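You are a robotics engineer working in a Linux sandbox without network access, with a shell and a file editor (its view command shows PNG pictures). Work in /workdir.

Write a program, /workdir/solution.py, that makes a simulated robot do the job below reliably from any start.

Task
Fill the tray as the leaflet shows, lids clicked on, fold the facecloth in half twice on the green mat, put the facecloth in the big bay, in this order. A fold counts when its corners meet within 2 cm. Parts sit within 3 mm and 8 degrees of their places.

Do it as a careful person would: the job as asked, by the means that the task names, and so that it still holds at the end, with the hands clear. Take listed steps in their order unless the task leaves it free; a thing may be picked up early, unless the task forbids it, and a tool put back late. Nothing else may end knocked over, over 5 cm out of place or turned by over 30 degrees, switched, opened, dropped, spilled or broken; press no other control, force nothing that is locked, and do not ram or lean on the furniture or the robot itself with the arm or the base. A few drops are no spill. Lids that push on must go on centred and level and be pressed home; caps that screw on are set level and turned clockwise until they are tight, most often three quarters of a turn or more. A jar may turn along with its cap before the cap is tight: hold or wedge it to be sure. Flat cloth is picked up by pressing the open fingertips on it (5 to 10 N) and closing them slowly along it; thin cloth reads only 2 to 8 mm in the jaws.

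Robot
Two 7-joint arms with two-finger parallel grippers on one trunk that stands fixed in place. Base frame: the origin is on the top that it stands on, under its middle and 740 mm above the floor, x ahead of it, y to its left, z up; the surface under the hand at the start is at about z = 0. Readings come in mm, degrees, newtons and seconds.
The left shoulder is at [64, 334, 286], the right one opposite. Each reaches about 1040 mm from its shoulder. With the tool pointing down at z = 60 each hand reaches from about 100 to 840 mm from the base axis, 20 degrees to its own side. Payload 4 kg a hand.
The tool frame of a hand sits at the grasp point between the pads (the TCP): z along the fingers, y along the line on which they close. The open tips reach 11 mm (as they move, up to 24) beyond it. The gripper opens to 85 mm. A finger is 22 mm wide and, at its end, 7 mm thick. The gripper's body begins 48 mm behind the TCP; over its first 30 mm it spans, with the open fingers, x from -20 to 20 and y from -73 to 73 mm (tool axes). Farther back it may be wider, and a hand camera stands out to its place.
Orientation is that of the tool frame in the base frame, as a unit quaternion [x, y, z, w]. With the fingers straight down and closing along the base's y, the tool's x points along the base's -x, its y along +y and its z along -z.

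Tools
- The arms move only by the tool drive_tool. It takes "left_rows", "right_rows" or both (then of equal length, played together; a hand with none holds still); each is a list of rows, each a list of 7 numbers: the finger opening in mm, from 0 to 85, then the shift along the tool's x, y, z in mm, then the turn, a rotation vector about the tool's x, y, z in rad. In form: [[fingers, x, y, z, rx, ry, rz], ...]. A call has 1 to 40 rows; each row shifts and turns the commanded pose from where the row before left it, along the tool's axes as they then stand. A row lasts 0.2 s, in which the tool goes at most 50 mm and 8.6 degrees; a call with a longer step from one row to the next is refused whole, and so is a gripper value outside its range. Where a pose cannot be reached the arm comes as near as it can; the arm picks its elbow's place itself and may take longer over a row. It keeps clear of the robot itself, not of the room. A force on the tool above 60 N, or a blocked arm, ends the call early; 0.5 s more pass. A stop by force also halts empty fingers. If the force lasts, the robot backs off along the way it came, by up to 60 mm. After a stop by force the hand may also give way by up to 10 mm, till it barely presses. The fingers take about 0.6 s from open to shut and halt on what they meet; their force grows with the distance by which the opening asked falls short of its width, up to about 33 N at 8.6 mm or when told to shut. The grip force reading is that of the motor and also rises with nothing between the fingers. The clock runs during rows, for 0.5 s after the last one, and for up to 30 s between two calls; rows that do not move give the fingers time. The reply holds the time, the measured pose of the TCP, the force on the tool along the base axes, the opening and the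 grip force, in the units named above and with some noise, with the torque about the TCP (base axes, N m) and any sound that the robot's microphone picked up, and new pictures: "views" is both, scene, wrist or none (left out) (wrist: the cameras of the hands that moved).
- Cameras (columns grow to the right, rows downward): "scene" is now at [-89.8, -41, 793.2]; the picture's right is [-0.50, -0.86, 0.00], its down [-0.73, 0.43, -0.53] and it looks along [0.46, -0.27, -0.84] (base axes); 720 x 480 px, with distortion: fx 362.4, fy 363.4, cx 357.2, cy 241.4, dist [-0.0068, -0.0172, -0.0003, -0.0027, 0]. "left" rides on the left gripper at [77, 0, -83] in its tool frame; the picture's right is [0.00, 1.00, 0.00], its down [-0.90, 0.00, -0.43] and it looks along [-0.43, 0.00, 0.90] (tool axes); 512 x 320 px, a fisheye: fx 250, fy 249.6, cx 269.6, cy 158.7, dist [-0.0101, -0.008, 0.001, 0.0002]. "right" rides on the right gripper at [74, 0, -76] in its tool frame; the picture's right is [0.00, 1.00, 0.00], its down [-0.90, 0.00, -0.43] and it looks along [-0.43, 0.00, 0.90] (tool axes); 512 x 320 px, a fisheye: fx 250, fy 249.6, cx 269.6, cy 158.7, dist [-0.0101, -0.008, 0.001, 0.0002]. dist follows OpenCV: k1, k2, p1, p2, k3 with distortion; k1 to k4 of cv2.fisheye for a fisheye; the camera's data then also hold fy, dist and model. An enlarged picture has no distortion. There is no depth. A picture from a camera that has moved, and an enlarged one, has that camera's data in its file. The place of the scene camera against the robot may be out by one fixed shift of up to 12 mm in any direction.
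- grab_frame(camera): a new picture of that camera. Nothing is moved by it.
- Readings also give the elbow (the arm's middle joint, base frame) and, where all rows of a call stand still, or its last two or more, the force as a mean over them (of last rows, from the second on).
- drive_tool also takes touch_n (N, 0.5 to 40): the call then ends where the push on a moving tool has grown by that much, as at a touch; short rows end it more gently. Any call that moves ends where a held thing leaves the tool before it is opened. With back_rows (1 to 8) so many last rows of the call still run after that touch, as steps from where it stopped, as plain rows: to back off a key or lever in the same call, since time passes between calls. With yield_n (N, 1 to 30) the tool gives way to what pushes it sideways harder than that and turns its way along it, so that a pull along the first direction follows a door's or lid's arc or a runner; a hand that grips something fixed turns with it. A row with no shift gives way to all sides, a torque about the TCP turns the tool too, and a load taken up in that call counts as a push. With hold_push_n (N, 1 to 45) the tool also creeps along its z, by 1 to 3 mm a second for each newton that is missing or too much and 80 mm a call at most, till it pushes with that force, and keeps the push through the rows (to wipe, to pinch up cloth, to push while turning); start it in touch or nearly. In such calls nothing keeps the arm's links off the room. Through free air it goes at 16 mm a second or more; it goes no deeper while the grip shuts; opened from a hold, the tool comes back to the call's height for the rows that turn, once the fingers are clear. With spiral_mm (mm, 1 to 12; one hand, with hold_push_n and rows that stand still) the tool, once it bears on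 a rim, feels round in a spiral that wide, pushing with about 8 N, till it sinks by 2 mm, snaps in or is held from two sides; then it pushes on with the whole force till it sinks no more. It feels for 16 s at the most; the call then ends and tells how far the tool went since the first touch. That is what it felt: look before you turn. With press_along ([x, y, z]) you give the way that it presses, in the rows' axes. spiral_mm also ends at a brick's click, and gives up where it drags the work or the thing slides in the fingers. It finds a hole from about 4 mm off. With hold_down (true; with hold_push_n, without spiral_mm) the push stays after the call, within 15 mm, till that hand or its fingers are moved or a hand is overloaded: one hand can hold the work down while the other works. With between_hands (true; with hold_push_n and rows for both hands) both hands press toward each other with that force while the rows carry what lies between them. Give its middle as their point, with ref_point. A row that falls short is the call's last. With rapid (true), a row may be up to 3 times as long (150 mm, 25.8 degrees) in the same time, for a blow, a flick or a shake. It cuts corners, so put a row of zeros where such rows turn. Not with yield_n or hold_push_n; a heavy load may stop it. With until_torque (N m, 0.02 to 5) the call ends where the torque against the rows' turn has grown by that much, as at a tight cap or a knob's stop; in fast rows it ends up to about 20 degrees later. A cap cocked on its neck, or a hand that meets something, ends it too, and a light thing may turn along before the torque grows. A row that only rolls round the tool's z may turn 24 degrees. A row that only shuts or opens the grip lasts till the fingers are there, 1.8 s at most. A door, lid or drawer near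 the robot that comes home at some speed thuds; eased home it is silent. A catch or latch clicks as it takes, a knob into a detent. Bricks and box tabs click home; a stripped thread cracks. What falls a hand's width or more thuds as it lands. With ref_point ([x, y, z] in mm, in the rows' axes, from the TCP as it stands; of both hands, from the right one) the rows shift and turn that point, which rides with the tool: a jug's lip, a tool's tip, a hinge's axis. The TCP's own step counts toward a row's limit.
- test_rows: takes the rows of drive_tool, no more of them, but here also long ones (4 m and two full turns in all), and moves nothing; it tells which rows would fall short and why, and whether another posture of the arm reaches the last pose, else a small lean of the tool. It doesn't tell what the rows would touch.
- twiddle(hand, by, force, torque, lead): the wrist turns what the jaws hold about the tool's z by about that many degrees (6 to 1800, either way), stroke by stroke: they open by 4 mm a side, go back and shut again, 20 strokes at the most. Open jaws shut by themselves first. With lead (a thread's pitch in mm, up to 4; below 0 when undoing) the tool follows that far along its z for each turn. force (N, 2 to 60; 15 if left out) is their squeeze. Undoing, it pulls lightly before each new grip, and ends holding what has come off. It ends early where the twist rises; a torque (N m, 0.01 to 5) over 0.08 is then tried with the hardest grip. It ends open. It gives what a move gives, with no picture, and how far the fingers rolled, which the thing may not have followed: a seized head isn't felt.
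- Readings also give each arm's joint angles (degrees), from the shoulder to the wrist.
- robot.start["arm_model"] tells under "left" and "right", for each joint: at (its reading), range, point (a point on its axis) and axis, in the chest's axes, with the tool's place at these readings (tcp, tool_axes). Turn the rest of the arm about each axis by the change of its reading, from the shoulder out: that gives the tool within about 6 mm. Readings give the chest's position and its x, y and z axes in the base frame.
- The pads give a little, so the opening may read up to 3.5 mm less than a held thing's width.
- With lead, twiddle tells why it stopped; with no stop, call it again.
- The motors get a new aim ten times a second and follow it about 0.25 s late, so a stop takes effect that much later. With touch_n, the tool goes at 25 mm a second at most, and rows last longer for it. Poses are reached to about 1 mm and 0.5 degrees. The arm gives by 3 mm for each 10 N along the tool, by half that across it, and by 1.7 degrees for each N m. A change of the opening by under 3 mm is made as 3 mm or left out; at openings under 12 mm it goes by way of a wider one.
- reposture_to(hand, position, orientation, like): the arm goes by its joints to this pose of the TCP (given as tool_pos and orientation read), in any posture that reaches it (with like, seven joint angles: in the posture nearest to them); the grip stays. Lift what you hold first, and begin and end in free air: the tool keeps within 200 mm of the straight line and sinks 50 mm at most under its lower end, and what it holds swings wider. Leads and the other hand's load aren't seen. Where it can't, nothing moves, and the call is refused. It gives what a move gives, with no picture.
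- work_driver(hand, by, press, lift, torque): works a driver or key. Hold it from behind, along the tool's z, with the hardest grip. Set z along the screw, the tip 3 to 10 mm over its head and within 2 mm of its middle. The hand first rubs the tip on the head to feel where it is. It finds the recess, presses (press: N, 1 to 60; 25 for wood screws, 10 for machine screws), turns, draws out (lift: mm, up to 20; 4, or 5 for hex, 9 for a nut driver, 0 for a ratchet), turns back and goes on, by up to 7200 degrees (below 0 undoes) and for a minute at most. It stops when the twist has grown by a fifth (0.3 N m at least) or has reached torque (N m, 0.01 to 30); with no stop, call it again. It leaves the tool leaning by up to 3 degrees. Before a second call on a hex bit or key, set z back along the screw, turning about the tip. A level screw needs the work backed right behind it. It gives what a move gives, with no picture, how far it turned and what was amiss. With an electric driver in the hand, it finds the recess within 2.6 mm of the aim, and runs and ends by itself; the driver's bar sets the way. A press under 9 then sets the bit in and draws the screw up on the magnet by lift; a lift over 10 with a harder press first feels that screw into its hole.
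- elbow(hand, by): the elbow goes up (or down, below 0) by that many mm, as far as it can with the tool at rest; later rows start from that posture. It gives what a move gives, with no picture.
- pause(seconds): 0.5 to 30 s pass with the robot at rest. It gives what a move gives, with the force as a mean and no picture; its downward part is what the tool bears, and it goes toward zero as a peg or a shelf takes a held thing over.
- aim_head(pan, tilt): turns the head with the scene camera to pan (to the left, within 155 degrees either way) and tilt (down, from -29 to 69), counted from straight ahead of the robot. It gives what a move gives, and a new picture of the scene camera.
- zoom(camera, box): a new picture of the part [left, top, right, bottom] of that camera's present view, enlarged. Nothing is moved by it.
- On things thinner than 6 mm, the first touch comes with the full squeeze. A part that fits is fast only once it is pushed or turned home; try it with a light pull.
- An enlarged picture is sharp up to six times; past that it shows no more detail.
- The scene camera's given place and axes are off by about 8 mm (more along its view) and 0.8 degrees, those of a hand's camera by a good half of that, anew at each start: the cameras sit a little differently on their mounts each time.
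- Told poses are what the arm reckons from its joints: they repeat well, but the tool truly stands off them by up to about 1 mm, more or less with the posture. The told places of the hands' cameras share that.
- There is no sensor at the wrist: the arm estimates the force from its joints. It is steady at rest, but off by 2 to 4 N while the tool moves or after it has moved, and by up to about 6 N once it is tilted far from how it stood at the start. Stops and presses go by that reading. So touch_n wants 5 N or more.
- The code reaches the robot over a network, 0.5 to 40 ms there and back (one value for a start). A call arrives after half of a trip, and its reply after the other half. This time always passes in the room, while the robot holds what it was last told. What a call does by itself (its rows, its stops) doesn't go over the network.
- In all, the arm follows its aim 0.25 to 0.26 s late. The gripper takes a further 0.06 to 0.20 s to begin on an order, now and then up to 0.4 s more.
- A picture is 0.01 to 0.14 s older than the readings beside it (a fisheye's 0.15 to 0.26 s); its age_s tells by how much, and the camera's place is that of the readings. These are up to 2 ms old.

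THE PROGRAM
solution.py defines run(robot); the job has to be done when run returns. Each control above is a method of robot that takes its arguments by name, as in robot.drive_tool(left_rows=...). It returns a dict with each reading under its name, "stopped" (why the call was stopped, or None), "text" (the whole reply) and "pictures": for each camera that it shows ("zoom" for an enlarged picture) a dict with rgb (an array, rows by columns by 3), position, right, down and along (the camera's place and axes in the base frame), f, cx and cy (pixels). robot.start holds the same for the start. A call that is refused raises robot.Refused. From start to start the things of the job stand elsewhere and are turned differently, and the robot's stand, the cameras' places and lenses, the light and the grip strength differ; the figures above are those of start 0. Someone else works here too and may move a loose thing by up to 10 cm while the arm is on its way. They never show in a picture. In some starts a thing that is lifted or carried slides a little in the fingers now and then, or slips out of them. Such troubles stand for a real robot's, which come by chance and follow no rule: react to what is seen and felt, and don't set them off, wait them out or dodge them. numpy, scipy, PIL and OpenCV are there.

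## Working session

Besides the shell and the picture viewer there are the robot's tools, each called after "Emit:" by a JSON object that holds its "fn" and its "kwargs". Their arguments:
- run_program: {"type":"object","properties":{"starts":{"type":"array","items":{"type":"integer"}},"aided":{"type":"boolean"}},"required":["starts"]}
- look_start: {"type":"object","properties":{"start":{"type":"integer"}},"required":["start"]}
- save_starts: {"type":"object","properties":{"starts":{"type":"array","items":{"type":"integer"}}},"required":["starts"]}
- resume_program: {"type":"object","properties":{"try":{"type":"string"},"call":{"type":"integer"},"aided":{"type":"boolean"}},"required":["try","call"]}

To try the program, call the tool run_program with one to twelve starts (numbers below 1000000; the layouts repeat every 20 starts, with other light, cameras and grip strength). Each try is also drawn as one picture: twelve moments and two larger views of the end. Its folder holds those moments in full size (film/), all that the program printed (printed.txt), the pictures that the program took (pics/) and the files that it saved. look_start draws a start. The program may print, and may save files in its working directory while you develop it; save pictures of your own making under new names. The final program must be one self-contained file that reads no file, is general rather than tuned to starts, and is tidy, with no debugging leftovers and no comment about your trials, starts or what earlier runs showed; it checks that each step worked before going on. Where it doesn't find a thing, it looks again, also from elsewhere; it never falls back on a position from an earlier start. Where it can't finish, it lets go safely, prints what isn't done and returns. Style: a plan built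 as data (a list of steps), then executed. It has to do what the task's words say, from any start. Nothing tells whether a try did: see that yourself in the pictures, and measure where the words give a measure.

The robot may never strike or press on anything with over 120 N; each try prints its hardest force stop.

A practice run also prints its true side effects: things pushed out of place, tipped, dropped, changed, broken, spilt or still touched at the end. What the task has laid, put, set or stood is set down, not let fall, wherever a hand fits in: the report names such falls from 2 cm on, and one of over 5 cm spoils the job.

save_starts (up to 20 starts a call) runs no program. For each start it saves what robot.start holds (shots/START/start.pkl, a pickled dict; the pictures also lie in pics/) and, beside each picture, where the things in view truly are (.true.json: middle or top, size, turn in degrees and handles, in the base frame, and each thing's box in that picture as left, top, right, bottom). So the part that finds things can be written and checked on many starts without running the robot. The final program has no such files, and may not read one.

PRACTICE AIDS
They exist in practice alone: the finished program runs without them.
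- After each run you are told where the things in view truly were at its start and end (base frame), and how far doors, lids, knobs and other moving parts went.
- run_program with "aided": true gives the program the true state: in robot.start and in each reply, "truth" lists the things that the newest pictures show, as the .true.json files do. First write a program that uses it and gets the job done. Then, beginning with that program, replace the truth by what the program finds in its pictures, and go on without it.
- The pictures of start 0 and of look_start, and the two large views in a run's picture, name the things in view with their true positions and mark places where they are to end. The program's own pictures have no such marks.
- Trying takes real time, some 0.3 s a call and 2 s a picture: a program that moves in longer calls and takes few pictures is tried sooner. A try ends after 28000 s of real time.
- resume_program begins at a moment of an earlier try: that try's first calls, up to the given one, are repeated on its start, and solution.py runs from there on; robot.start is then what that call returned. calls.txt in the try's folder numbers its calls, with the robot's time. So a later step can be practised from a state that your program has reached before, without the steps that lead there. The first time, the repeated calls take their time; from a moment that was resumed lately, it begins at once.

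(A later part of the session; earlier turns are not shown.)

Emit:
{"fn": "run_program", "kwargs": {"starts": [120,121,122,123,124,125,126,127,128,129,130,131], "aided": true}}

```text
start 120: the program ran to its end; ended at 882 s after 291 calls; force stops 0; side effects: none; picture: runs/030_start120/film.png
truly, at the start (base frame, mm): soap case middle [451.0, -696.0, 10.0], turned 165.0 degrees; soap bar middle [649.0, -738.0, 12.0], turned 161.0 degrees; pocket comb middle [645.0, -601.0, 25.0], turned 45.0 degrees; toothbrush middle [582.0, -664.0, 68.0], turned -45.0 degrees; toothpaste tube middle [745.0, -601.0, 45.0], turned 160.0 degrees; balm stick middle [549.0, -762.0, 26.0], turned 20.0 degrees; soap case lid middle [627.0, -503.0, 11.0], turned 29.0 degrees; toothbrush cap middle [511.0, -811.0, 32.0], turned -115.0 degrees; balm cap middle [526.0, -600.0, 11.0], turned 88.0 degrees; facecloth middle [205.0, -238.0, 22.0], its own corners [[247.0, -168.0, 12.0], [242.0, -257.0, 2.0], [291.0, -222.0, 3.0], [63.0, -239.0, 3.0]], 24% lying open; green mat top [173.0, -251.0, 0.0], turned -45.0 degrees; big bay top [444.0, -440.0, 8.0], turned -45.0 degrees; tray middle [400.0, -484.0, 17.0], turned -45.0 degrees; brush holder middle [626.0, -620.0, 15.0], turned -45.0 degrees; wash set leaflet middle [649.0, -260.0, 133.0], turned -38.0 degrees
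truly, at the end (base frame, mm): soap case middle [281.0, -535.0, 18.0], turned 135.0 degrees; soap bar middle [281.0, -534.0, 24.0], turned 136.0 degrees; pocket comb middle [569.0, -555.0, 2.0], turned 21.0 degrees; toothbrush middle [582.0, -664.0, 68.0], turned -45.0 degrees; toothpaste tube middle [745.0, -601.0, 45.0], turned 160.0 degrees; balm stick middle [549.0, -762.0, 26.0], turned 20.0 degrees; soap case lid middle [281.0, -535.0, 30.0], turned -46.0 degrees; toothbrush cap middle [511.0, -811.0, 32.0], turned -115.0 degrees; balm cap middle [526.0, -600.0, 11.0], turned 88.0 degrees; facecloth middle [205.0, -238.0, 22.0], its own corners [[247.0, -168.0, 12.0], [242.0, -257.0, 2.0], [291.0, -222.0, 3.0], [63.0, -239.0, 3.0]], 24% lying open; green mat top [173.0, -251.0, 0.0], turned -45.0 degrees; big bay top [444.0, -440.0, 8.0], turned -45.0 degrees; brush holder middle [626.0, -620.0, 15.0], turned -45.0 degrees; wash set leaflet middle [649.0, -260.0, 133.0], turned -38.0 degrees; tray middle [400.0, -484.0, 17.0], turned -45.0 degrees

start 121: the program ran to its end; ended at 985 s after 422 calls; force stops 0; side effects: none; picture: runs/030_start121/film.png
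truly, at the start (base frame, mm): soap case middle [489.0, -744.0, 10.0], turned -19.0 degrees; soap bar middle [476.0, -626.0, 12.0], turned 48.0 degrees; pocket comb middle [714.0, -501.0, 25.0], turned 42.0 degrees; toothbrush middle [648.0, -560.0, 68.0], turned -48.0 degrees; toothpaste tube middle [535.0, -660.0, 45.0], turned 161.0 degrees; balm stick middle [566.0, -812.0, 26.0], turned -52.0 degrees; soap case lid middle [798.0, -573.0, 11.0], turned 29.0 degrees; toothbrush cap middle [395.0, -692.0, 32.0], turned 159.0 degrees; balm cap middle [631.0, -651.0, 11.0], turned 28.0 degrees; facecloth middle [143.0, -178.0, 21.0], its own corners [[129.0, -112.0, 22.0], [180.0, -174.0, 2.0], [165.0, -120.0, 3.0], [18.0, -249.0, 6.0]], 24% lying open; green mat top [173.0, -251.0, 0.0], turned -45.0 degrees; big bay top [444.0, -440.0, 8.0], turned -45.0 degrees; wash set leaflet middle [630.0, -140.0, 133.0], turned -40.0 degrees; tray middle [400.0, -484.0, 17.0], turned -45.0 degrees
truly, at the end (base frame, mm): soap case middle [281.0, -535.0, 18.0], turned -45.0 degrees; soap bar middle [281.0, -535.0, 24.0], turned -44.0 degrees; pocket comb middle [328.0, -494.0, 25.0], turned -45.0 degrees; toothbrush middle [404.0, -582.0, 68.0], turned -46.0 degrees; toothpaste tube middle [357.0, -629.0, 53.0], turned 132.0 degrees; balm stick middle [350.0, -576.0, 34.0], turned -55.0 degrees; soap case lid middle [281.0, -535.0, 30.0], turned 136.0 degrees; toothbrush cap middle [404.0, -582.0, 100.0], turned 121.0 degrees; balm cap middle [485.0, -439.0, 19.0], turned 56.0 degrees; facecloth middle [143.0, -178.0, 21.0], its own corners [[129.0, -112.0, 22.0], [180.0, -174.0, 2.0], [165.0, -120.0, 3.0], [18.0, -249.0, 6.0]], 24% lying open; green mat top [173.0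, -251.0, 0.0], turned -45.0 degrees; big bay top [444.0, -440.0, 8.0], turned -45.0 degrees; tray middle [400.0, -484.0, 17.0], turned -45.0 degrees; wash set leaflet middle [630.0, -140.0, 133.0], turned -40.0 degrees; brush holder middle [694.0, -519.0, 15.0], turned -48.0 degrees

start 122: the program ran to its end; ended at 959 s after 293 calls; force stops 0; side effects: none; picture: runs/030_start122/film.png
truly, at the start (base frame, mm): soap case middle [435.0, -702.0, 10.0], turned -146.0 degrees; soap bar middle [595.0, -874.0, 12.0], turned -51.0 degrees; pocket comb middle [631.0, -599.0, 25.0], turned 48.0 degrees; toothbrush middle [572.0, -666.0, 68.0], turned -42.0 degrees; toothpaste tube middle [609.0, -502.0, 45.0], turned -21.0 degrees; balm stick middle [707.0, -724.0, 26.0], turned 53.0 degrees; soap case lid middle [552.0, -564.0, 11.0], turned -145.0 degrees; toothbrush cap middle [698.0, -651.0, 32.0], turned 70.0 degrees; balm cap middle [490.0, -610.0, 11.0], turned 170.0 degrees; facecloth middle [112.0, -214.0, 21.0], its own corners [[109.0, -142.0, 18.0], [152.0, -211.0, 2.0], [170.0, -147.0, 3.0], [-18.0, -282.0, 5.0]], 24% lying open; green mat top [173.0, -251.0, 0.0], turned -45.0 degrees; big bay top [444.0, -440.0, 8.0], turned -45.0 degrees; wash set leaflet middle [668.0, -296.0, 133.0], turned -46.0 degrees; tray middle [400.0, -484.0, 17.0], turned -45.0 degrees
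truly, at the end (base frame, mm): soap case middle [280.0, -535.0, 18.0], turned 135.0 degrees; soap bar middle [281.0, -536.0, 24.0], turned -45.0 degrees; pocket comb middle [551.0, -576.0, 2.0], turned 27.0 degrees; toothbrush middle [572.0, -666.0, 68.0], turned -42.0 degrees; toothpaste tube middle [609.0, -502.0, 45.0], turned -21.0 degrees; balm stick middle [707.0, -724.0, 26.0], turned 53.0 degrees; soap case lid middle [280.0, -535.0, 30.0], turned -45.0 degrees; toothbrush cap middle [698.0, -651.0, 32.0], turned 70.0 degrees; balm cap middle [490.0, -610.0, 11.0], turned 170.0 degrees; facecloth middle [112.0, -214.0, 21.0], its own corners [[109.0, -142.0, 18.0], [152.0, -211.0, 2.0], [170.0, -147.0, 3.0], [-18.0, -282.0, 5.0]], 24% lying open; green mat top [173.0, -251.0, 0.0], turned -45.0 degrees; big bay top [444.0, -440.0, 8.0], turned -45.0 degrees; tray middle [400.0, -484.0, 17.0], turned -45.0 degrees; wash set leaflet middle [668.0, -296.0, 133.0], turned -46.0 degrees; brush holder middle [613.0, -619.0, 15.0], turned -42.0 degrees

start 123: the program ran to its end; ended at 871 s after 269 calls; force stops 0; side effects: none; picture: runs/030_start123/film.png
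truly, at the start (base frame, mm): soap case middle [610.0, -789.0, 10.0], turned -41.0 degrees; soap bar middle [439.0, -735.0, 12.0], turned 168.0 degrees; pocket comb middle [627.0, -637.0, 25.0], turned 41.0 degrees; toothbrush middle [559.0, -695.0, 68.0], turned -49.0 degrees; toothpaste tube middle [720.0, -729.0, 45.0], turned 119.0 degrees; balm stick middle [691.0, -682.0, 26.0], turned 130.0 degrees; soap case lid middle [579.0, -547.0, 11.0], turned 67.0 degrees; toothbrush cap middle [394.0, -682.0, 32.0], turned 125.0 degrees; balm cap middle [744.0, -649.0, 11.0], turned 90.0 degrees; facecloth middle [186.0, -208.0, 22.0], its own corners [[202.0, -138.0, 18.0], [224.0, -219.0, 2.0], [253.0, -166.0, 3.0], [41.0, -217.0, 5.0]], 23% lying open; green mat top [173.0, -251.0, 0.0], turned -45.0 degrees; big bay top [444.0, -440.0, 8.0], turned -45.0 degrees; wash set leaflet middle [609.0, -259.0, 133.0], turned -48.0 degrees; tray middle [400.0, -484.0, 17.0], turned -45.0 degrees
truly, at the end (base frame, mm): soap case middle [281.0, -535.0, 18.0], turned 135.0 degrees; soap bar middle [281.0, -535.0, 24.0], turned 132.0 degrees; pocket comb middle [581.0, -567.0, 2.0], turned 27.0 degrees; toothbrush middle [559.0, -695.0, 68.0], turned -49.0 degrees; toothpaste tube middle [720.0, -729.0, 45.0], turned 119.0 degrees; balm stick middle [691.0, -682.0, 26.0], turned 130.0 degrees; soap case lid middle [281.0, -535.0, 30.0], turned 135.0 degrees; toothbrush cap middle [523.0, -674.0, 12.0], turned -19.0 degrees; balm cap middle [744.0, -649.0, 11.0], turned 90.0 degrees; facecloth middle [186.0, -208.0, 22.0], its own corners [[202.0, -138.0, 18.0], [224.0, -219.0, 2.0], [253.0, -166.0, 3.0], [41.0, -217.0, 5.0]], 23% lying open; green mat top [173.0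, -251.0, 0.0], turned -45.0 degrees; big bay top [444.0, -440.0, 8.0], turned -45.0 degrees; brush holder middle [606.0, -654.0, 15.0], turned -49.0 degrees; tray middle [400.0, -484.0, 17.0], turned -45.0 degrees; wash set leaflet middle [609.0, -259.0, 133.0], turned -48.0 degrees

start 124: the program ran to its end; ended at 983 s after 438 calls; force stops 0; side effects: none; picture: runs/030_start124/film.png
truly, at the start (base frame, mm): soap case middle [652.0, -790.0, 10.0], turned -26.0 degrees; soap bar middle [477.0, -673.0, 12.0], turned -144.0 degrees; pocket comb middle [620.0, -631.0, 25.0], turned 41.0 degrees; toothbrush middle [552.0, -689.0, 68.0], turned -49.0 degrees; toothpaste tube middle [523.0, -575.0, 45.0], turned -4.0 degrees; balm stick middle [685.0, -554.0, 26.0], turned 51.0 degrees; soap case lid middle [619.0, -510.0, 11.0], turned 46.0 degrees; toothbrush cap middle [697.0, -640.0, 32.0], turned 169.0 degrees; balm cap middle [523.0, -820.0, 11.0], turned 55.0 degrees; facecloth middle [95.0, -212.0, 22.0], its own corners [[120.0, -147.0, 14.0], [130.0, -225.0, 3.0], [141.0, -170.0, 4.0], [-48.0, -223.0, 3.0]], 23% lying open; green mat top [173.0, -251.0, 0.0], turned -45.0 degrees; big bay top [444.0, -440.0, 8.0], turned -45.0 degrees; tray middle [400.0, -484.0, 17.0], turned -45.0 degrees; brush holder middle [599.0, -648.0, 15.0], turned -49.0 degrees; wash set leaflet middle [671.0, -256.0, 133.0], turned -50.0 degrees
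truly, at the end (base frame, mm): soap case middle [281.0, -535.0, 18.0], turned 136.0 degrees; soap bar middle [279.0, -535.0, 24.0], turned 136.0 degrees; pocket comb middle [328.0, -492.0, 25.0], turned -45.0 degrees; toothbrush middle [404.0, -583.0, 68.0], turned -44.0 degrees; toothpaste tube middle [357.0, -629.0, 53.0], turned -45.0 degrees; balm stick middle [350.0, -577.0, 34.0], turned 70.0 degrees; soap case lid middle [281.0, -535.0, 30.0], turned -44.0 degrees; toothbrush cap middle [404.0, -583.0, 100.0], turned 111.0 degrees; balm cap middle [486.0, -440.0, 17.0], turned -166.0 degrees; facecloth middle [95.0, -212.0, 22.0], its own corners [[120.0, -147.0, 14.0], [130.0, -225.0, 3.0], [141.0, -170.0, 4.0], [-48.0, -223.0, 3.0]], 23% lying open; green mat top [173.0, -251.0, 0.0], turned -45.0 degrees; big bay top [444.0, -440.0, 8.0], turned -45.0 degrees; tray middle [400.0, -484.0, 17.0], turned -45.0 degrees; wash set leaflet middle [671.0, -256.0, 133.0], turned -50.0 degrees; brush holder middle [599.0, -648.0, 15.0], turned -49.0 degrees

start 125: the program ran to its end; ended at 952 s after 396 calls; force stops 1, the hardest at 74 N; side effects: none; picture: runs/030_start125/film.png
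truly, at the start (base frame, mm): soap case middle [457.0, -745.0, 10.0], turned 107.0 degrees; soap bar middle [794.0, -536.0, 12.0], turned 44.0 degrees; pocket comb middle [652.0, -585.0, 25.0], turned 45.0 degrees; toothbrush middle [589.0, -648.0, 68.0], turned -45.0 degrees; toothpaste tube middle [717.0, -668.0, 45.0], turned 119.0 degrees; balm stick middle [497.0, -842.0, 26.0], turned -81.0 degrees; soap case lid middle [571.0, -538.0, 11.0], turned 32.0 degrees; toothbrush cap middle [556.0, -789.0, 32.0], turned -141.0 degrees; balm cap middle [488.0, -675.0, 11.0], turned -118.0 degrees; facecloth middle [156.0, -165.0, 21.0], its own corners [[152.0, -96.0, 18.0], [195.0, -163.0, 2.0], [220.0, -100.0, 3.0], [25.0, -233.0, 4.0]], 24% lying open; green mat top [173.0, -251.0, 0.0], turned -45.0 degrees; big bay top [444.0, -440.0, 8.0], turned -45.0 degrees; wash set leaflet middle [592.0, -166.0, 133.0], turned -61.0 degrees; tray middle [400.0, -484.0, 17.0], turned -45.0 degrees
truly, at the end (base frame, mm): soap case middle [280.0, -535.0, 18.0], turned 135.0 degrees; soap bar middle [280.0, -534.0, 24.0], turned -46.0 degrees; pocket comb middle [328.0, -493.0, 25.0], turned -45.0 degrees; toothbrush middle [403.0, -582.0, 68.0], turned -43.0 degrees; toothpaste tube middle [357.0, -628.0, 53.0], turned 135.0 degrees; balm stick middle [350.0, -577.0, 34.0], turned -80.0 degrees; soap case lid middle [280.0, -535.0, 30.0], turned -45.0 degrees; toothbrush cap middle [403.0, -582.0, 100.0], turned -177.0 degrees; balm cap middle [388.0, -550.0, 17.0], turned -39.0 degrees; facecloth middle [156.0, -165.0, 21.0], its own corners [[152.0, -96.0, 18.0], [195.0, -163.0, 2.0], [220.0, -100.0, 3.0], [25.0, -233.0, 4.0]], 24% lying open; green mat top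 [173.0, -251.0, 0.0], turned -45.0 degrees; big bay top [444.0, -440.0, 8.0], turned -45.0 degrees; tray middle [400.0, -484.0, 17.0], turned -45.0 degrees; wash set leaflet middle [592.0, -166.0, 133.0], turned -61.0 degrees; brush holder middle [633.0, -605.0, 15.0], turned -45.0 degrees

start 126: the program ran to its end; ended at 994 s after 354 calls; force stops 0; side effects: none; picture: runs/030_start126/film.png
truly, at the start (base frame, mm): soap case middle [432.0, -705.0, 10.0], turned 43.0 degrees; soap bar middle [514.0, -621.0, 12.0], turned 45.0 degrees; pocket comb middle [684.0, -565.0, 25.0], turned 35.0 degrees; toothbrush middle [612.0, -617.0, 68.0], turned -55.0 degrees; toothpaste tube middle [746.0, -622.0, 45.0], turned -48.0 degrees; balm stick middle [464.0, -788.0, 26.0], turned 148.0 degrees; soap case lid middle [577.0, -521.0, 11.0], turned 41.0 degrees; toothbrush cap middle [633.0, -446.0, 32.0], turned 127.0 degrees; balm cap middle [669.0, -691.0, 11.0], turned -32.0 degrees; facecloth middle [105.0, -163.0, 22.0], its own corners [[136.0, -96.0, 27.0], [138.0, -186.0, 2.0], [181.0, -133.0, 3.0], [-34.0, -153.0, 3.0]], 24% lying open; green mat top [173.0, -251.0, 0.0], turned -45.0 degrees; big bay top [444.0, -440.0, 8.0], turned -45.0 degrees; tray middle [400.0, -484.0, 17.0], turned -45.0 degrees; brush holder middle [662.0, -581.0, 15.0], turned -55.0 degrees; wash set leaflet middle [667.0, -278.0, 133.0], turned -50.0 degrees
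truly, at the end (base frame, mm): soap case middle [280.0, -535.0, 18.0], turned -45.0 degrees; soap bar middle [279.0, -535.0, 24.0], turned 135.0 degrees; pocket comb middle [388.0, -481.0, 10.0], turned -37.0 degrees; toothbrush middle [612.0, -617.0, 68.0], turned -55.0 degrees; toothpaste tube middle [746.0, -622.0, 45.0], turned -48.0 degrees; balm stick middle [464.0, -788.0, 26.0], turned 148.0 degrees; soap case lid middle [280.0, -535.0, 30.0], turned -45.0 degrees; toothbrush cap middle [633.0, -446.0, 32.0], turned 127.0 degrees; balm cap middle [669.0, -691.0, 11.0], turned -32.0 degrees; facecloth middle [105.0, -163.0, 22.0], its own corners [[136.0, -96.0, 27.0], [138.0, -186.0, 2.0], [181.0, -133.0, 3.0], [-34.0, -153.0, 3.0]], 24% lying open; green mat top [173.0, -251.0, 0.0], turned -45.0 degrees; big bay top [444.0, -440.0, 8.0], turned -45.0 degrees; tray middle [400.0, -484.0, 17.0], turned -45.0 degrees; brush holder middle [662.0, -581.0, 15.0], turned -55.0 degrees; wash set leaflet middle [667.0, -278.0, 133.0], turned -50.0 degrees

start 127: the program ran to its end; ended at 933 s after 299 calls; force stops 0; side effects: brush block tipped; picture: runs/030_start127/film.png
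truly, at the start (base frame, mm): soap case middle [455.0, -725.0, 10.0], turned 30.0 degrees; soap bar middle [526.0, -578.0, 12.0], turned -110.0 degrees; pocket comb middle [629.0, -592.0, 25.0], turned 47.0 degrees; toothbrush middle [569.0, -658.0, 68.0], turned -43.0 degrees; toothpaste tube middle [596.0, -836.0, 45.0], turned -50.0 degrees; balm stick middle [611.0, -784.0, 26.0], turned 1.0 degrees; soap case lid middle [656.0, -452.0, 11.0], turned 40.0 degrees; toothbrush cap middle [513.0, -822.0, 32.0], turned 110.0 degrees; balm cap middle [710.0, -637.0, 11.0], turned 44.0 degrees; facecloth middle [148.0, -167.0, 21.0], its own corners [[135.0, -90.0, 11.0], [186.0, -160.0, 2.0], [202.0, -99.0, 3.0], [20.0, -246.0, 5.0]], 23% lying open; green mat top [173.0, -251.0, 0.0], turned -45.0 degrees; big bay top [444.0, -440.0, 8.0], turned -45.0 degrees; tray middle [400.0, -484.0, 17.0], turned -45.0 degrees; brush holder middle [611.0, -612.0, 15.0], turned -43.0 degrees; wash set leaflet middle [664.0, -208.0, 133.0], turned -44.0 degrees
truly, at the end (base frame, mm): soap case middle [268.0, -527.0, 18.0], turned -44.0 degrees; soap bar middle [269.0, -527.0, 24.0], turned 136.0 degrees; pocket comb middle [591.0, -542.0, 2.0], turned 45.0 degrees; toothbrush middle [593.0, -617.0, 11.0], turned 108.0 degrees; toothpaste tube middle [596.0, -836.0, 45.0], turned -50.0 degrees; balm stick middle [611.0, -784.0, 26.0], turned 1.0 degrees; soap case lid middle [268.0, -527.0, 30.0], turned -44.0 degrees; toothbrush cap middle [513.0, -822.0, 32.0], turned 110.0 degrees; balm cap middle [710.0, -637.0, 11.0], turned 44.0 degrees; facecloth middle [148.0, -167.0, 21.0], its own corners [[135.0, -90.0, 11.0], [186.0, -160.0, 2.0], [202.0, -99.0, 3.0],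 [20.0, -246.0, 5.0]], 23% lying open; green mat top [173.0, -251.0, 0.0], turned -45.0 degrees; big bay top [428.0, -426.0, 8.0], turned -43.0 degrees; brush holder middle [565.0, -530.0, 20.0], turned 153.0 degrees; tray middle [385.0, -472.0, 17.0], turned -43.0 degrees; wash set leaflet middle [664.0, -208.0, 133.0], turned -44.0 degrees

start 128: the program ran to its end; ended at 854 s after 271 calls; force stops 0; side effects: none; picture: runs/030_start128/film.png
truly, at the start (base frame, mm): soap case middle [448.0, -706.0, 10.0], turned 75.0 degrees; soap bar middle [770.0, -653.0, 12.0], turned -124.0 degrees; pocket comb middle [628.0, -621.0, 25.0], turned 48.0 degrees; toothbrush middle [568.0, -687.0, 68.0], turned -42.0 degrees; toothpaste tube middle [617.0, -539.0, 45.0], turned 39.0 degrees; balm stick middle [586.0, -488.0, 26.0], turned -46.0 degrees; soap case lid middle [522.0, -589.0, 11.0], turned 42.0 degrees; toothbrush cap middle [484.0, -800.0, 32.0], turned 72.0 degrees; balm cap middle [634.0, -763.0, 11.0], turned -47.0 degrees; facecloth middle [120.0, -155.0, 22.0], its own corners [[130.0, -78.0, 17.0], [157.0, -161.0, 2.0], [191.0, -126.0, 20.0], [-16.0, -191.0, 5.0]], 22% lying open; green mat top [173.0, -251.0, 0.0], turned -45.0 degrees; big bay top [444.0, -440.0, 8.0], turned -45.0 degrees; tray middle [400.0, -484.0, 17.0], turned -45.0 degrees; wash set leaflet middle [672.0, -297.0, 133.0], turned -50.0 degrees; brush holder middle [610.0, -641.0, 15.0], turned -42.0 degrees
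truly, at the end (base frame, mm): soap case middle [280.0, -535.0, 18.0], turned 135.0 degrees; soap bar middle [280.0, -534.0, 24.0], turned -45.0 degrees; pocket comb middle [482.0, -639.0, 2.0], turned 24.0 degrees; toothbrush middle [568.0, -687.0, 68.0], turned -42.0 degrees; toothpaste tube middle [617.0, -539.0, 45.0], turned 39.0 degrees; balm stick middle [586.0, -488.0, 26.0], turned -46.0 degrees; soap case lid middle [280.0, -535.0, 30.0], turned -45.0 degrees; toothbrush cap middle [484.0, -800.0, 32.0], turned 72.0 degrees; balm cap middle [634.0, -763.0, 11.0], turned -47.0 degrees; facecloth middle [120.0, -155.0, 22.0], its own corners [[130.0, -78.0, 17.0], [157.0, -161.0, 2.0], [191.0, -126.0, 20.0], [-16.0, -191.0, 5.0]], 22% lying open; green mat top [173.0, -251.0, 0.0], turned -45.0 degrees; big bay top [444.0, -440.0, 8.0], turned -45.0 degrees; tray middle [400.0, -484.0, 17.0], turned -45.0 degrees; brush holder middle [610.0, -641.0, 15.0], turned -42.0 degrees; wash set leaflet middle [672.0, -297.0, 133.0], turned -50.0 degrees

start 129: the program ran to its end; ended at 982 s after 437 calls; force stops 0; side effects: none; picture: runs/030_start129/film.png
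truly, at the start (base frame, mm): soap case middle [441.0, -678.0, 10.0], turned 62.0 degrees; soap bar middle [690.0, -456.0, 12.0], turned -48.0 degrees; pocket comb middle [652.0, -585.0, 25.0], turned 45.0 degrees; toothbrush middle [589.0, -648.0, 68.0], turned -45.0 degrees; toothpaste tube middle [540.0, -842.0, 45.0], turned 11.0 degrees; balm stick middle [297.0, -676.0, 26.0], turned -77.0 degrees; soap case lid middle [728.0, -666.0, 11.0], turned 73.0 degrees; toothbrush cap middle [556.0, -549.0, 32.0], turned -74.0 degrees; balm cap middle [528.0, -581.0, 11.0], turned 147.0 degrees; facecloth middle [137.0, -183.0, 23.0], its own corners [[159.0, -119.0, 21.0], [173.0, -197.0, 3.0], [193.0, -131.0, 3.0], [11.0, -203.0, 4.0]], 22% lying open; green mat top [173.0, -251.0, 0.0], turned -45.0 degrees; big bay top [444.0, -440.0, 8.0], turned -45.0 degrees; wash set leaflet middle [521.0, -166.0, 133.0], turned -53.0 degrees; tray middle [400.0, -484.0, 17.0], turned -45.0 degrees
truly, at the end (base frame, mm): soap case middle [280.0, -535.0, 18.0], turned 135.0 degrees; soap bar middle [279.0, -535.0, 24.0], turned -45.0 degrees; pocket comb middle [328.0, -492.0, 25.0], turned -45.0 degrees; toothbrush middle [404.0, -581.0, 68.0], turned -45.0 degrees; toothpaste tube middle [357.0, -628.0, 53.0], turned -47.0 degrees; balm stick middle [318.0, -584.0, 17.0], turned -41.0 degrees; soap case lid middle [280.0, -535.0, 30.0], turned 136.0 degrees; toothbrush cap middle [404.0, -581.0, 100.0], turned -150.0 degrees; balm cap middle [528.0, -581.0, 11.0], turned 147.0 degrees; facecloth middle [137.0, -183.0, 23.0], its own corners [[159.0, -119.0, 21.0], [173.0, -197.0, 3.0], [193.0, -131.0, 3.0], [11.0, -203.0, 4.0]], 22% lying open; green mat top [173.0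, -251.0, 0.0], turned -45.0 degrees; big bay top [444.0, -440.0, 8.0], turned -45.0 degrees; wash set leaflet middle [521.0, -166.0, 133.0], turned -53.0 degrees; tray middle [400.0, -484.0, 17.0], turned -45.0 degrees; brush holder middle [633.0, -605.0, 15.0], turned -45.0 degrees

start 130: the program ran to its end; ended at 949 s after 371 calls; force stops 0; side effects: none; picture: runs/030_start130/film.png
truly, at the start (base frame, mm): soap case middle [775.0, -621.0, 10.0], turned 1.0 degrees; soap bar middle [468.0, -675.0, 12.0], turned 56.0 degrees; pocket comb middle [638.0, -608.0, 25.0], turned 42.0 degrees; toothbrush middle [571.0, -667.0, 68.0], turned -48.0 degrees; toothpaste tube middle [505.0, -766.0, 45.0], turned -54.0 degrees; balm stick middle [547.0, -715.0, 26.0], turned 109.0 degrees; soap case lid middle [574.0, -526.0, 11.0], turned 41.0 degrees; toothbrush cap middle [585.0, -807.0, 32.0], turned 49.0 degrees; balm cap middle [445.0, -739.0, 11.0], turned 137.0 degrees; facecloth middle [166.0, -189.0, 22.0], its own corners [[158.0, -119.0, 18.0], [203.0, -189.0, 2.0], [217.0, -137.0, 4.0], [36.0, -252.0, 5.0]], 23% lying open; green mat top [173.0, -251.0, 0.0], turned -45.0 degrees; big bay top [444.0, -440.0, 8.0], turned -45.0 degrees; tray middle [400.0, -484.0, 17.0], turned -45.0 degrees; brush holder middle [618.0, -626.0, 15.0], turned -48.0 degrees; wash set leaflet middle [629.0, -214.0, 133.0], turned -26.0 degrees
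truly, at the end (base frame, mm): soap case middle [281.0, -535.0, 18.0], turned 135.0 degrees; soap bar middle [280.0, -536.0, 24.0], turned -46.0 degrees; pocket comb middle [328.0, -494.0, 25.0], turned -45.0 degrees; toothbrush middle [404.0, -582.0, 68.0], turned -45.0 degrees; toothpaste tube middle [358.0, -629.0, 53.0], turned -46.0 degrees; balm stick middle [399.0, -383.0, 16.0], turned -51.0 degrees; soap case lid middle [281.0, -535.0, 30.0], turned -45.0 degrees; toothbrush cap middle [404.0, -582.0, 100.0], turned 1.0 degrees; balm cap middle [445.0, -739.0, 11.0], turned 137.0 degrees; facecloth middle [166.0, -189.0, 22.0], its own corners [[158.0, -119.0, 18.0], [203.0, -189.0, 2.0], [217.0, -137.0, 4.0], [36.0, -252.0, 5.0]], 23% lying open; green mat top [173.0, -251.0, 0.0], turned -45.0 degrees; big bay top [444.0, -440.0, 8.0], turned -45.0 degrees; tray middle [400.0, -484.0, 17.0], turned -45.0 degrees; wash set leaflet middle [629.0, -214.0, 133.0], turned -26.0 degrees; brush holder middle [618.0, -626.0, 15.0], turned -48.0 degrees

start 131: the program ran to its end; ended at 982 s after 403 calls; force stops 0; side effects: none; picture: runs/030_start131/film.png
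truly, at the start (base frame, mm): soap case middle [518.0, -607.0, 10.0], turned -163.0 degrees; soap bar middle [666.0, -720.0, 12.0], turned -54.0 degrees; pocket comb middle [629.0, -612.0, 25.0], turned 46.0 degrees; toothbrush middle [567.0, -675.0, 68.0], turned -44.0 degrees; toothpaste tube middle [471.0, -791.0, 45.0], turned -8.0 degrees; balm stick middle [498.0, -713.0, 26.0], turned -139.0 degrees; soap case lid middle [609.0, -508.0, 11.0], turned -146.0 degrees; toothbrush cap middle [741.0, -641.0, 32.0], turned -166.0 degrees; balm cap middle [453.0, -672.0, 11.0], turned -173.0 degrees; facecloth middle [113.0, -166.0, 22.0], its own corners [[132.0, -98.0, 21.0], [151.0, -174.0, 2.0], [193.0, -145.0, 10.0], [-26.0, -192.0, 3.0]], 23% lying open; green mat top [173.0, -251.0, 0.0], turned -45.0 degrees; big bay top [444.0, -440.0, 8.0], turned -45.0 degrees; wash set leaflet middle [605.0, -188.0, 133.0], turned -62.0 degrees; tray middle [400.0, -484.0, 17.0], turned -45.0 degrees; brush holder middle [610.0, -631.0, 15.0], turned -44.0 degrees
truly, at the end (base frame, mm): soap case middle [280.0, -535.0, 18.0], turned 135.0 degrees; soap bar middle [280.0, -534.0, 24.0], turned -45.0 degrees; pocket comb middle [329.0, -494.0, 25.0], turned -45.0 degrees; toothbrush middle [404.0, -583.0, 68.0], turned -43.0 degrees; toothpaste tube middle [357.0, -629.0, 53.0], turned -45.0 degrees; balm stick middle [350.0, -576.0, 34.0], turned -153.0 degrees; soap case lid middle [280.0, -535.0, 30.0], turned 135.0 degrees; toothbrush cap middle [404.0, -583.0, 100.0], turned 138.0 degrees; balm cap middle [350.0, -576.0, 53.0], turned 176.0 degrees; facecloth middle [113.0, -166.0, 22.0], its own corners [[132.0, -98.0, 21.0], [151.0, -174.0, 2.0], [193.0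, -145.0, 10.0], [-26.0, -192.0, 3.0]], 23% lying open; green mat top [173.0, -251.0, 0.0], turned -45.0 degrees; big bay top [444.0, -440.0, 8.0], turned -45.0 degrees; wash set leaflet middle [605.0, -188.0, 133.0], turned -62.0 degrees; tray middle [400.0, -484.0, 17.0], turned -45.0 degrees
```

```bash
cd /workdir; for s in 120 122 123; do echo "=== $s"; grep -v '^spot\|  tray\|  measure tray' runs/030_start$s/log.txt | cut -c1-170 | grep -E "DROP|SLIPPED|fallen|busy|plan|gripped|NUDGE|DONE|FAILED|MISSED|STOP|END|^[a-z]|Error" | tail -n +6; done
```

```text
=== 120
post_watcher 102.8 537.29
soap case 30 102.8
  plan 0 1 slant 0 pitch 0 w 3
  gripped 2.9 [2.8 -0.9 0.6]
  DROP at 4 23
  SLIPPED 42 [155.2 -95.1 76.] {'name': 'soap case', 'centre': [444.0, -694.0, 10.0], 'size': [85.0, 57.0, 19.0], 'yaw': 163.0, 'tilt': 0, 'foot_top_z': [0.0, 19.0]}
  fallen soap case 0.76 TRUE[0.3 0.5 0.1] yaw 0 tilt 0/0 [178.9 -115.2 10.1] 59
soap case 59 188.5
  plan 0 3 slant 0 pitch 0 w 3
  gripped 2.9 [1.3 -2.2 0.8]
DONE soap case 846.3
soap bar 82 235.5
  plan 0 1 slant 0 pitch 0 w 39
  gripped 39.1 [3.5 -2. -0.2]
DONE soap bar 923.5
soap case lid 105 268.2
  plan 0 2 slant 0 pitch 0 w 57
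soap case lid 114 285.2
  plan 0 1 slant 0 pitch 0 w 57
  gripped 56.8 [1.8 -2. -0.7]
DONE soap case lid 1032.06
pocket comb 139 318.5
  plan 0 5 slant 0 pitch 0 w 4
  gripped 4.1 [1.4 -3. 0.]
  DROP at 11 35
  SLIPPED 151 [151.6 70.8 53.] {'name': 'pocket comb', 'centre': [562.0, -539.0, 7.0], 'size': [90.0, 4.0, 34.0], 'yaw': 21.0, 'tilt': 72, 'foot_top_z': [0.0, 14.0]}
  busy 0.1120 0.0065
  fallen pocket comb 0.53 TRUE[1.9 0.5 -1.4] yaw -1 tilt 90/95 [156.1 77. 0.6] 168
pocket comb 168 401.3
  plan 0 None
  plan 30 None
  plan 40 93 slant 36 pitch 90 w 34
  gripped 24.1 [2.1 3.7 16.3]
  MISSED [2. 3.8 2.8] 46.4
  busy 0.1158 0.0065
  fallen pocket comb 0.56 TRUE[0.7 -0.7 -0.1] yaw -1 tilt 90/89 [161.8 73.9 1.9] 198
pocket comb 198 516.1
  plan 0 None
  plan 30 None
  plan 40 87 slant 32 pitch 90 w 34
  gripped 23.5 [-0.5 4.1 19.1]
  MISSED [1.6 3.1 5.] 46.1
  busy 0.0120 0.0134
  fallen pocket comb 0.42 TRUE[48. -87.5 56.5] yaw -81 tilt 90/87 [263.9 43.9 58.4] 227
pocket comb 227 627.0
  plan 0 None
  plan 30 46 slant 13 pitch 80 w 4
  plan 40 16 slant 19 pitch 96 w 4
  gripped 0.0 [3.1 -2.6 0.2]
  MISSED [0.6 -0.1 0.3] 15.9
  busy 0.1163 0.0065
  fallen pocket comb 0.54 TRUE[0.2 -0.4 0.] yaw -1 tilt 90/89 [168.3 71. 2.] 256
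pocket comb 256 730.9
  plan 0 None
  plan 30 None
  plan 40 122 slant 24 pitch 90 w 34
  MISSED [0.4 -0.5 3.5] 47.6
  busy 0.0192 0.0065
  fallen pocket comb 0.33 TRUE[75.2 -65.4 56.] yaw -86 tilt 90/96 [267.3 78.9 58.] 280
pocket comb 280 828.9
  plan 0 None
  plan 30 41 slant 30 pitch 72 w 4
  plan 40 21 slant 11 pitch 90 w 34
    if time.time()-T0>CAP[0]: raise TimeoutError
TimeoutError
END 881.8 3021.81
=== 122
post_watcher 102.6 546.82
soap case 30 102.6
  plan 0 3 slant 0 pitch 0 w 3
  gripped 2.7 [-3.1 -0.1 -0.7]
DONE soap case 612.79
soap bar 52 136.9
  plan 0 38 slant 9 pitch 0 w 67
  gripped 68.9 [-2.3 -1.3 0.6]
DONE soap bar 713.83
soap case lid 77 176.2
  plan 0 2 slant 0 pitch 0 w 57
  gripped 56.7 [-2.6 0. 0.1]
  DROP at 12 27
  SLIPPED 89 [43.1 -11.7 71.5] {'name': 'soap case lid', 'centre': [449.0, -516.0, 31.0], 'size': [85.0, 57.0, 22.0], 'yaw': -174.0, 'tilt': 27, 'foot_top_z': [8.0, 53.0]
  fallen soap case lid 0.81 TRUE[-0.5 1.2 -0.1] yaw 0 tilt 27/26 [58.7 11.9 30.9] 106
soap case lid 106 240.0
  plan 0 20 slant 26 pitch 0 w 57
  gripped 56.7 [0.5 -1.1 0.4]
DONE soap case lid 962.21
pocket comb 133 292.3
  plan 0 5 slant 0 pitch 0 w 4
  gripped 4.1 [-1.9 -0.3 -0.8]
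  DROP at 12 35
  SLIPPED 145 [149.5 61.1 54.3] {'name': 'pocket comb', 'centre': [552.0, -536.0, 5.0], 'size': [90.0, 4.0, 34.0], 'yaw': 26.0, 'tilt': 81, 'foot_top_z': [0.0, 9.0]}
  busy 0.0077 0.0790
  fallen pocket comb 0.53 TRUE[-0.1 1.7 -0.] yaw 0 tilt 90/92 [146.8 69.4 2.] 162
pocket comb 162 369.8
  plan 0 None
  plan 30 None
  plan 40 None
  plan 200 None
  NUDGE -100.0 [-0.5 0.1 -0.1] [-2.1 0. -0.5]
  busy 0.0089 0.0727
  fallen pocket comb 0.55 TRUE[-0.5 2.5 0.2] yaw -0 tilt 90/92 [148.8 66.8 2.2] 182
pocket comb 182 466.8
  plan 0 None
  plan 30 None
  plan 40 None
  plan 200 None
  NUDGE -60.0 [0.5 1.1 -0.1] [-1. 1.3 0.9]
  busy 0.0711 0.0106
  fallen pocket comb 0.58 TRUE[-0.6 2.6 0.3] yaw 1 tilt 90/92 [155.7 63.9 2.3] 202
pocket comb 202 569.4
  plan 0 None
  plan 30 None
  plan 40 None
  plan 200 18 slant 0 pitch 90 w 34
  gripped 22.7 [-2.8 2.2 8.6]
  MISSED [0.2 2.2 3.3] 46.4
  busy 0.0114 0.0712
  fallen pocket comb 0.57 TRUE[0.2 2.8 0.1] yaw 1 tilt 90/92 [161.7 63.1 2.1] 231
pocket comb 231 675.6
  plan 0 None
  plan 30 None
  plan 40 None
  plan 200 None
  NUDGE -120.0 [0.4 0.2 -0.] [-2.8 0.4 -0.6]
  busy 0.0075 0.0723
  fallen pocket comb 0.56 TRUE[0.1 1.6 1.5] yaw 1 tilt 90/93 [166.6 48.1 3.6] 251
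pocket comb 251 777.1
  plan 0 None
  plan 30 None
  plan 40 None
  plan 200 None
  NUDGE -120.0 [-0.7 -0.3 -0.] [-2.1 0.4 -0.6]
  busy 0.0133 0.0749
  fallen pocket comb 0.59 TRUE[-0.8 1.9 0.4] yaw 1 tilt 90/92 [167.2 40.6 2.4] 271
pocket comb 271 876.6
  plan 0 None
  plan 30 None
  plan 40 None
  plan 200 68 slant 32 pitch 90 w 34
  gripped 22.7 [-9.3 2.3 21.7]
  MISSED [-0.1 3.3 4.8] 45.6
    if time.time()-T0>CAP[0]: raise TimeoutError
TimeoutError
END 958.6 3030.95
=== 123
post_watcher 101.8 543.86
soap case 30 101.8
  plan 0 0 slant 0 pitch 0 w 3
  gripped 2.9 [0.7 -0.5 0.]
  DROP at 20 38
  SLIPPED 42 [134.1 -134.7 112.5] {'name': 'soap case', 'centre': [362.0, -710.0, 17.0], 'size': [85.0, 57.0, 19.0], 'yaw': -13.0, 'tilt': 4, 'foot_top_z': [4.0, 30.0]}
  fallen soap case 0.77 TRUE[0.1 0.5 0.1] yaw 1 tilt 0/0 [132.4 -184.8 10.1] 59
soap case 59 197.5
  plan 0 11 slant 0 pitch 0 w 3
  busy 0.0104 0.0377
  fallen toothbrush cap 0.77 TRUE[-0.1 -0. 0.3] yaw 0 tilt 90/91 [221.5 -47.7 12.3] 89
soap case 89 290.8
  plan 0 4 slant 0 pitch 0 w 3
  gripped 2.9 [1.8 0.2 0.5]
DONE soap case 1060.68
soap bar 114 336.1
  plan 0 1 slant 0 pitch 0 w 39
  gripped 38.7 [2.1 0.5 0.6]
DONE soap bar 1133.03
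soap case lid 136 362.6
  plan 0 4 slant 0 pitch 0 w 57
  gripped 56.8 [3.4 0.3 0.3]
DONE soap case lid 1209.15
pocket comb 160 392.6
  plan 0 5 slant 0 pitch 0 w 4
  gripped 4.0 [3.3 -2.5 0.1]
  DROP at 6 30
  SLIPPED 169 [219.7 40.3 61.3] {'name': 'pocket comb', 'centre': [585.0, -603.0, 4.0], 'size': [90.0, 4.0, 34.0], 'yaw': 28.0, 'tilt': 84, 'foot_top_z': [0.0, 7.0]}
  busy 0.0070 0.0951
  fallen pocket comb 0.62 TRUE[0.4 -0.1 0.2] yaw 0 tilt 90/92 [215.8 45.8 2.3] 186
pocket comb 186 459.1
  plan 0 None
  plan 30 None
  plan 40 None
  plan 200 None
  NUDGE 120.0 [0.2 0.3 0.7] [0.3 -0.5 1.4]
  busy 0.0980 0.0075
  fallen pocket comb 0.62 TRUE[0.2 0.2 0.] yaw -0 tilt 90/93 [199.9 50.2 2.] 206
pocket comb 206 560.2
  plan 0 None
  plan 30 None
  plan 40 None
  plan 200 None
  NUDGE 100.0 [1.1 -0. 1.] [1.9 -1.6 0.9]
  busy 0.0072 0.0990
  fallen pocket comb 0.61 TRUE[0.2 0.2 -0.1] yaw 0 tilt 90/93 [195. 53.8 1.9] 226
pocket comb 226 659.6
  plan 0 None
  plan 30 None
  plan 40 None
  plan 200 None
  NUDGE 80.0 [1.2 -0.2 0.8] [1. 0.6 0.6]
  busy 0.0068 0.1010
  fallen pocket comb 0.61 TRUE[0.4 0. 0.1] yaw 0 tilt 90/91 [186.8 66.6 2.1] 246
pocket comb 246 749.4
  plan 0 None
  plan 30 None
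  plan 40 None
  plan 200 None
  NUDGE 0.0 [0.1 0.7 0.9] [1.6 -2.4 0.4]
  busy 0.0994 0.0068
  fallen pocket comb 0.61 TRUE[0.6 -0.5 0.8] yaw 0 tilt 90/92 [188.1 68.4 2.8] 266
pocket comb 266 837.5
  plan 0 None
  plan 30 None
  plan 40 None
  plan 200 45 slant 5 pitch 90 w 34
    if time.time()-T0>CAP[0]: raise TimeoutError
TimeoutError
END 871.2 3015.09
```

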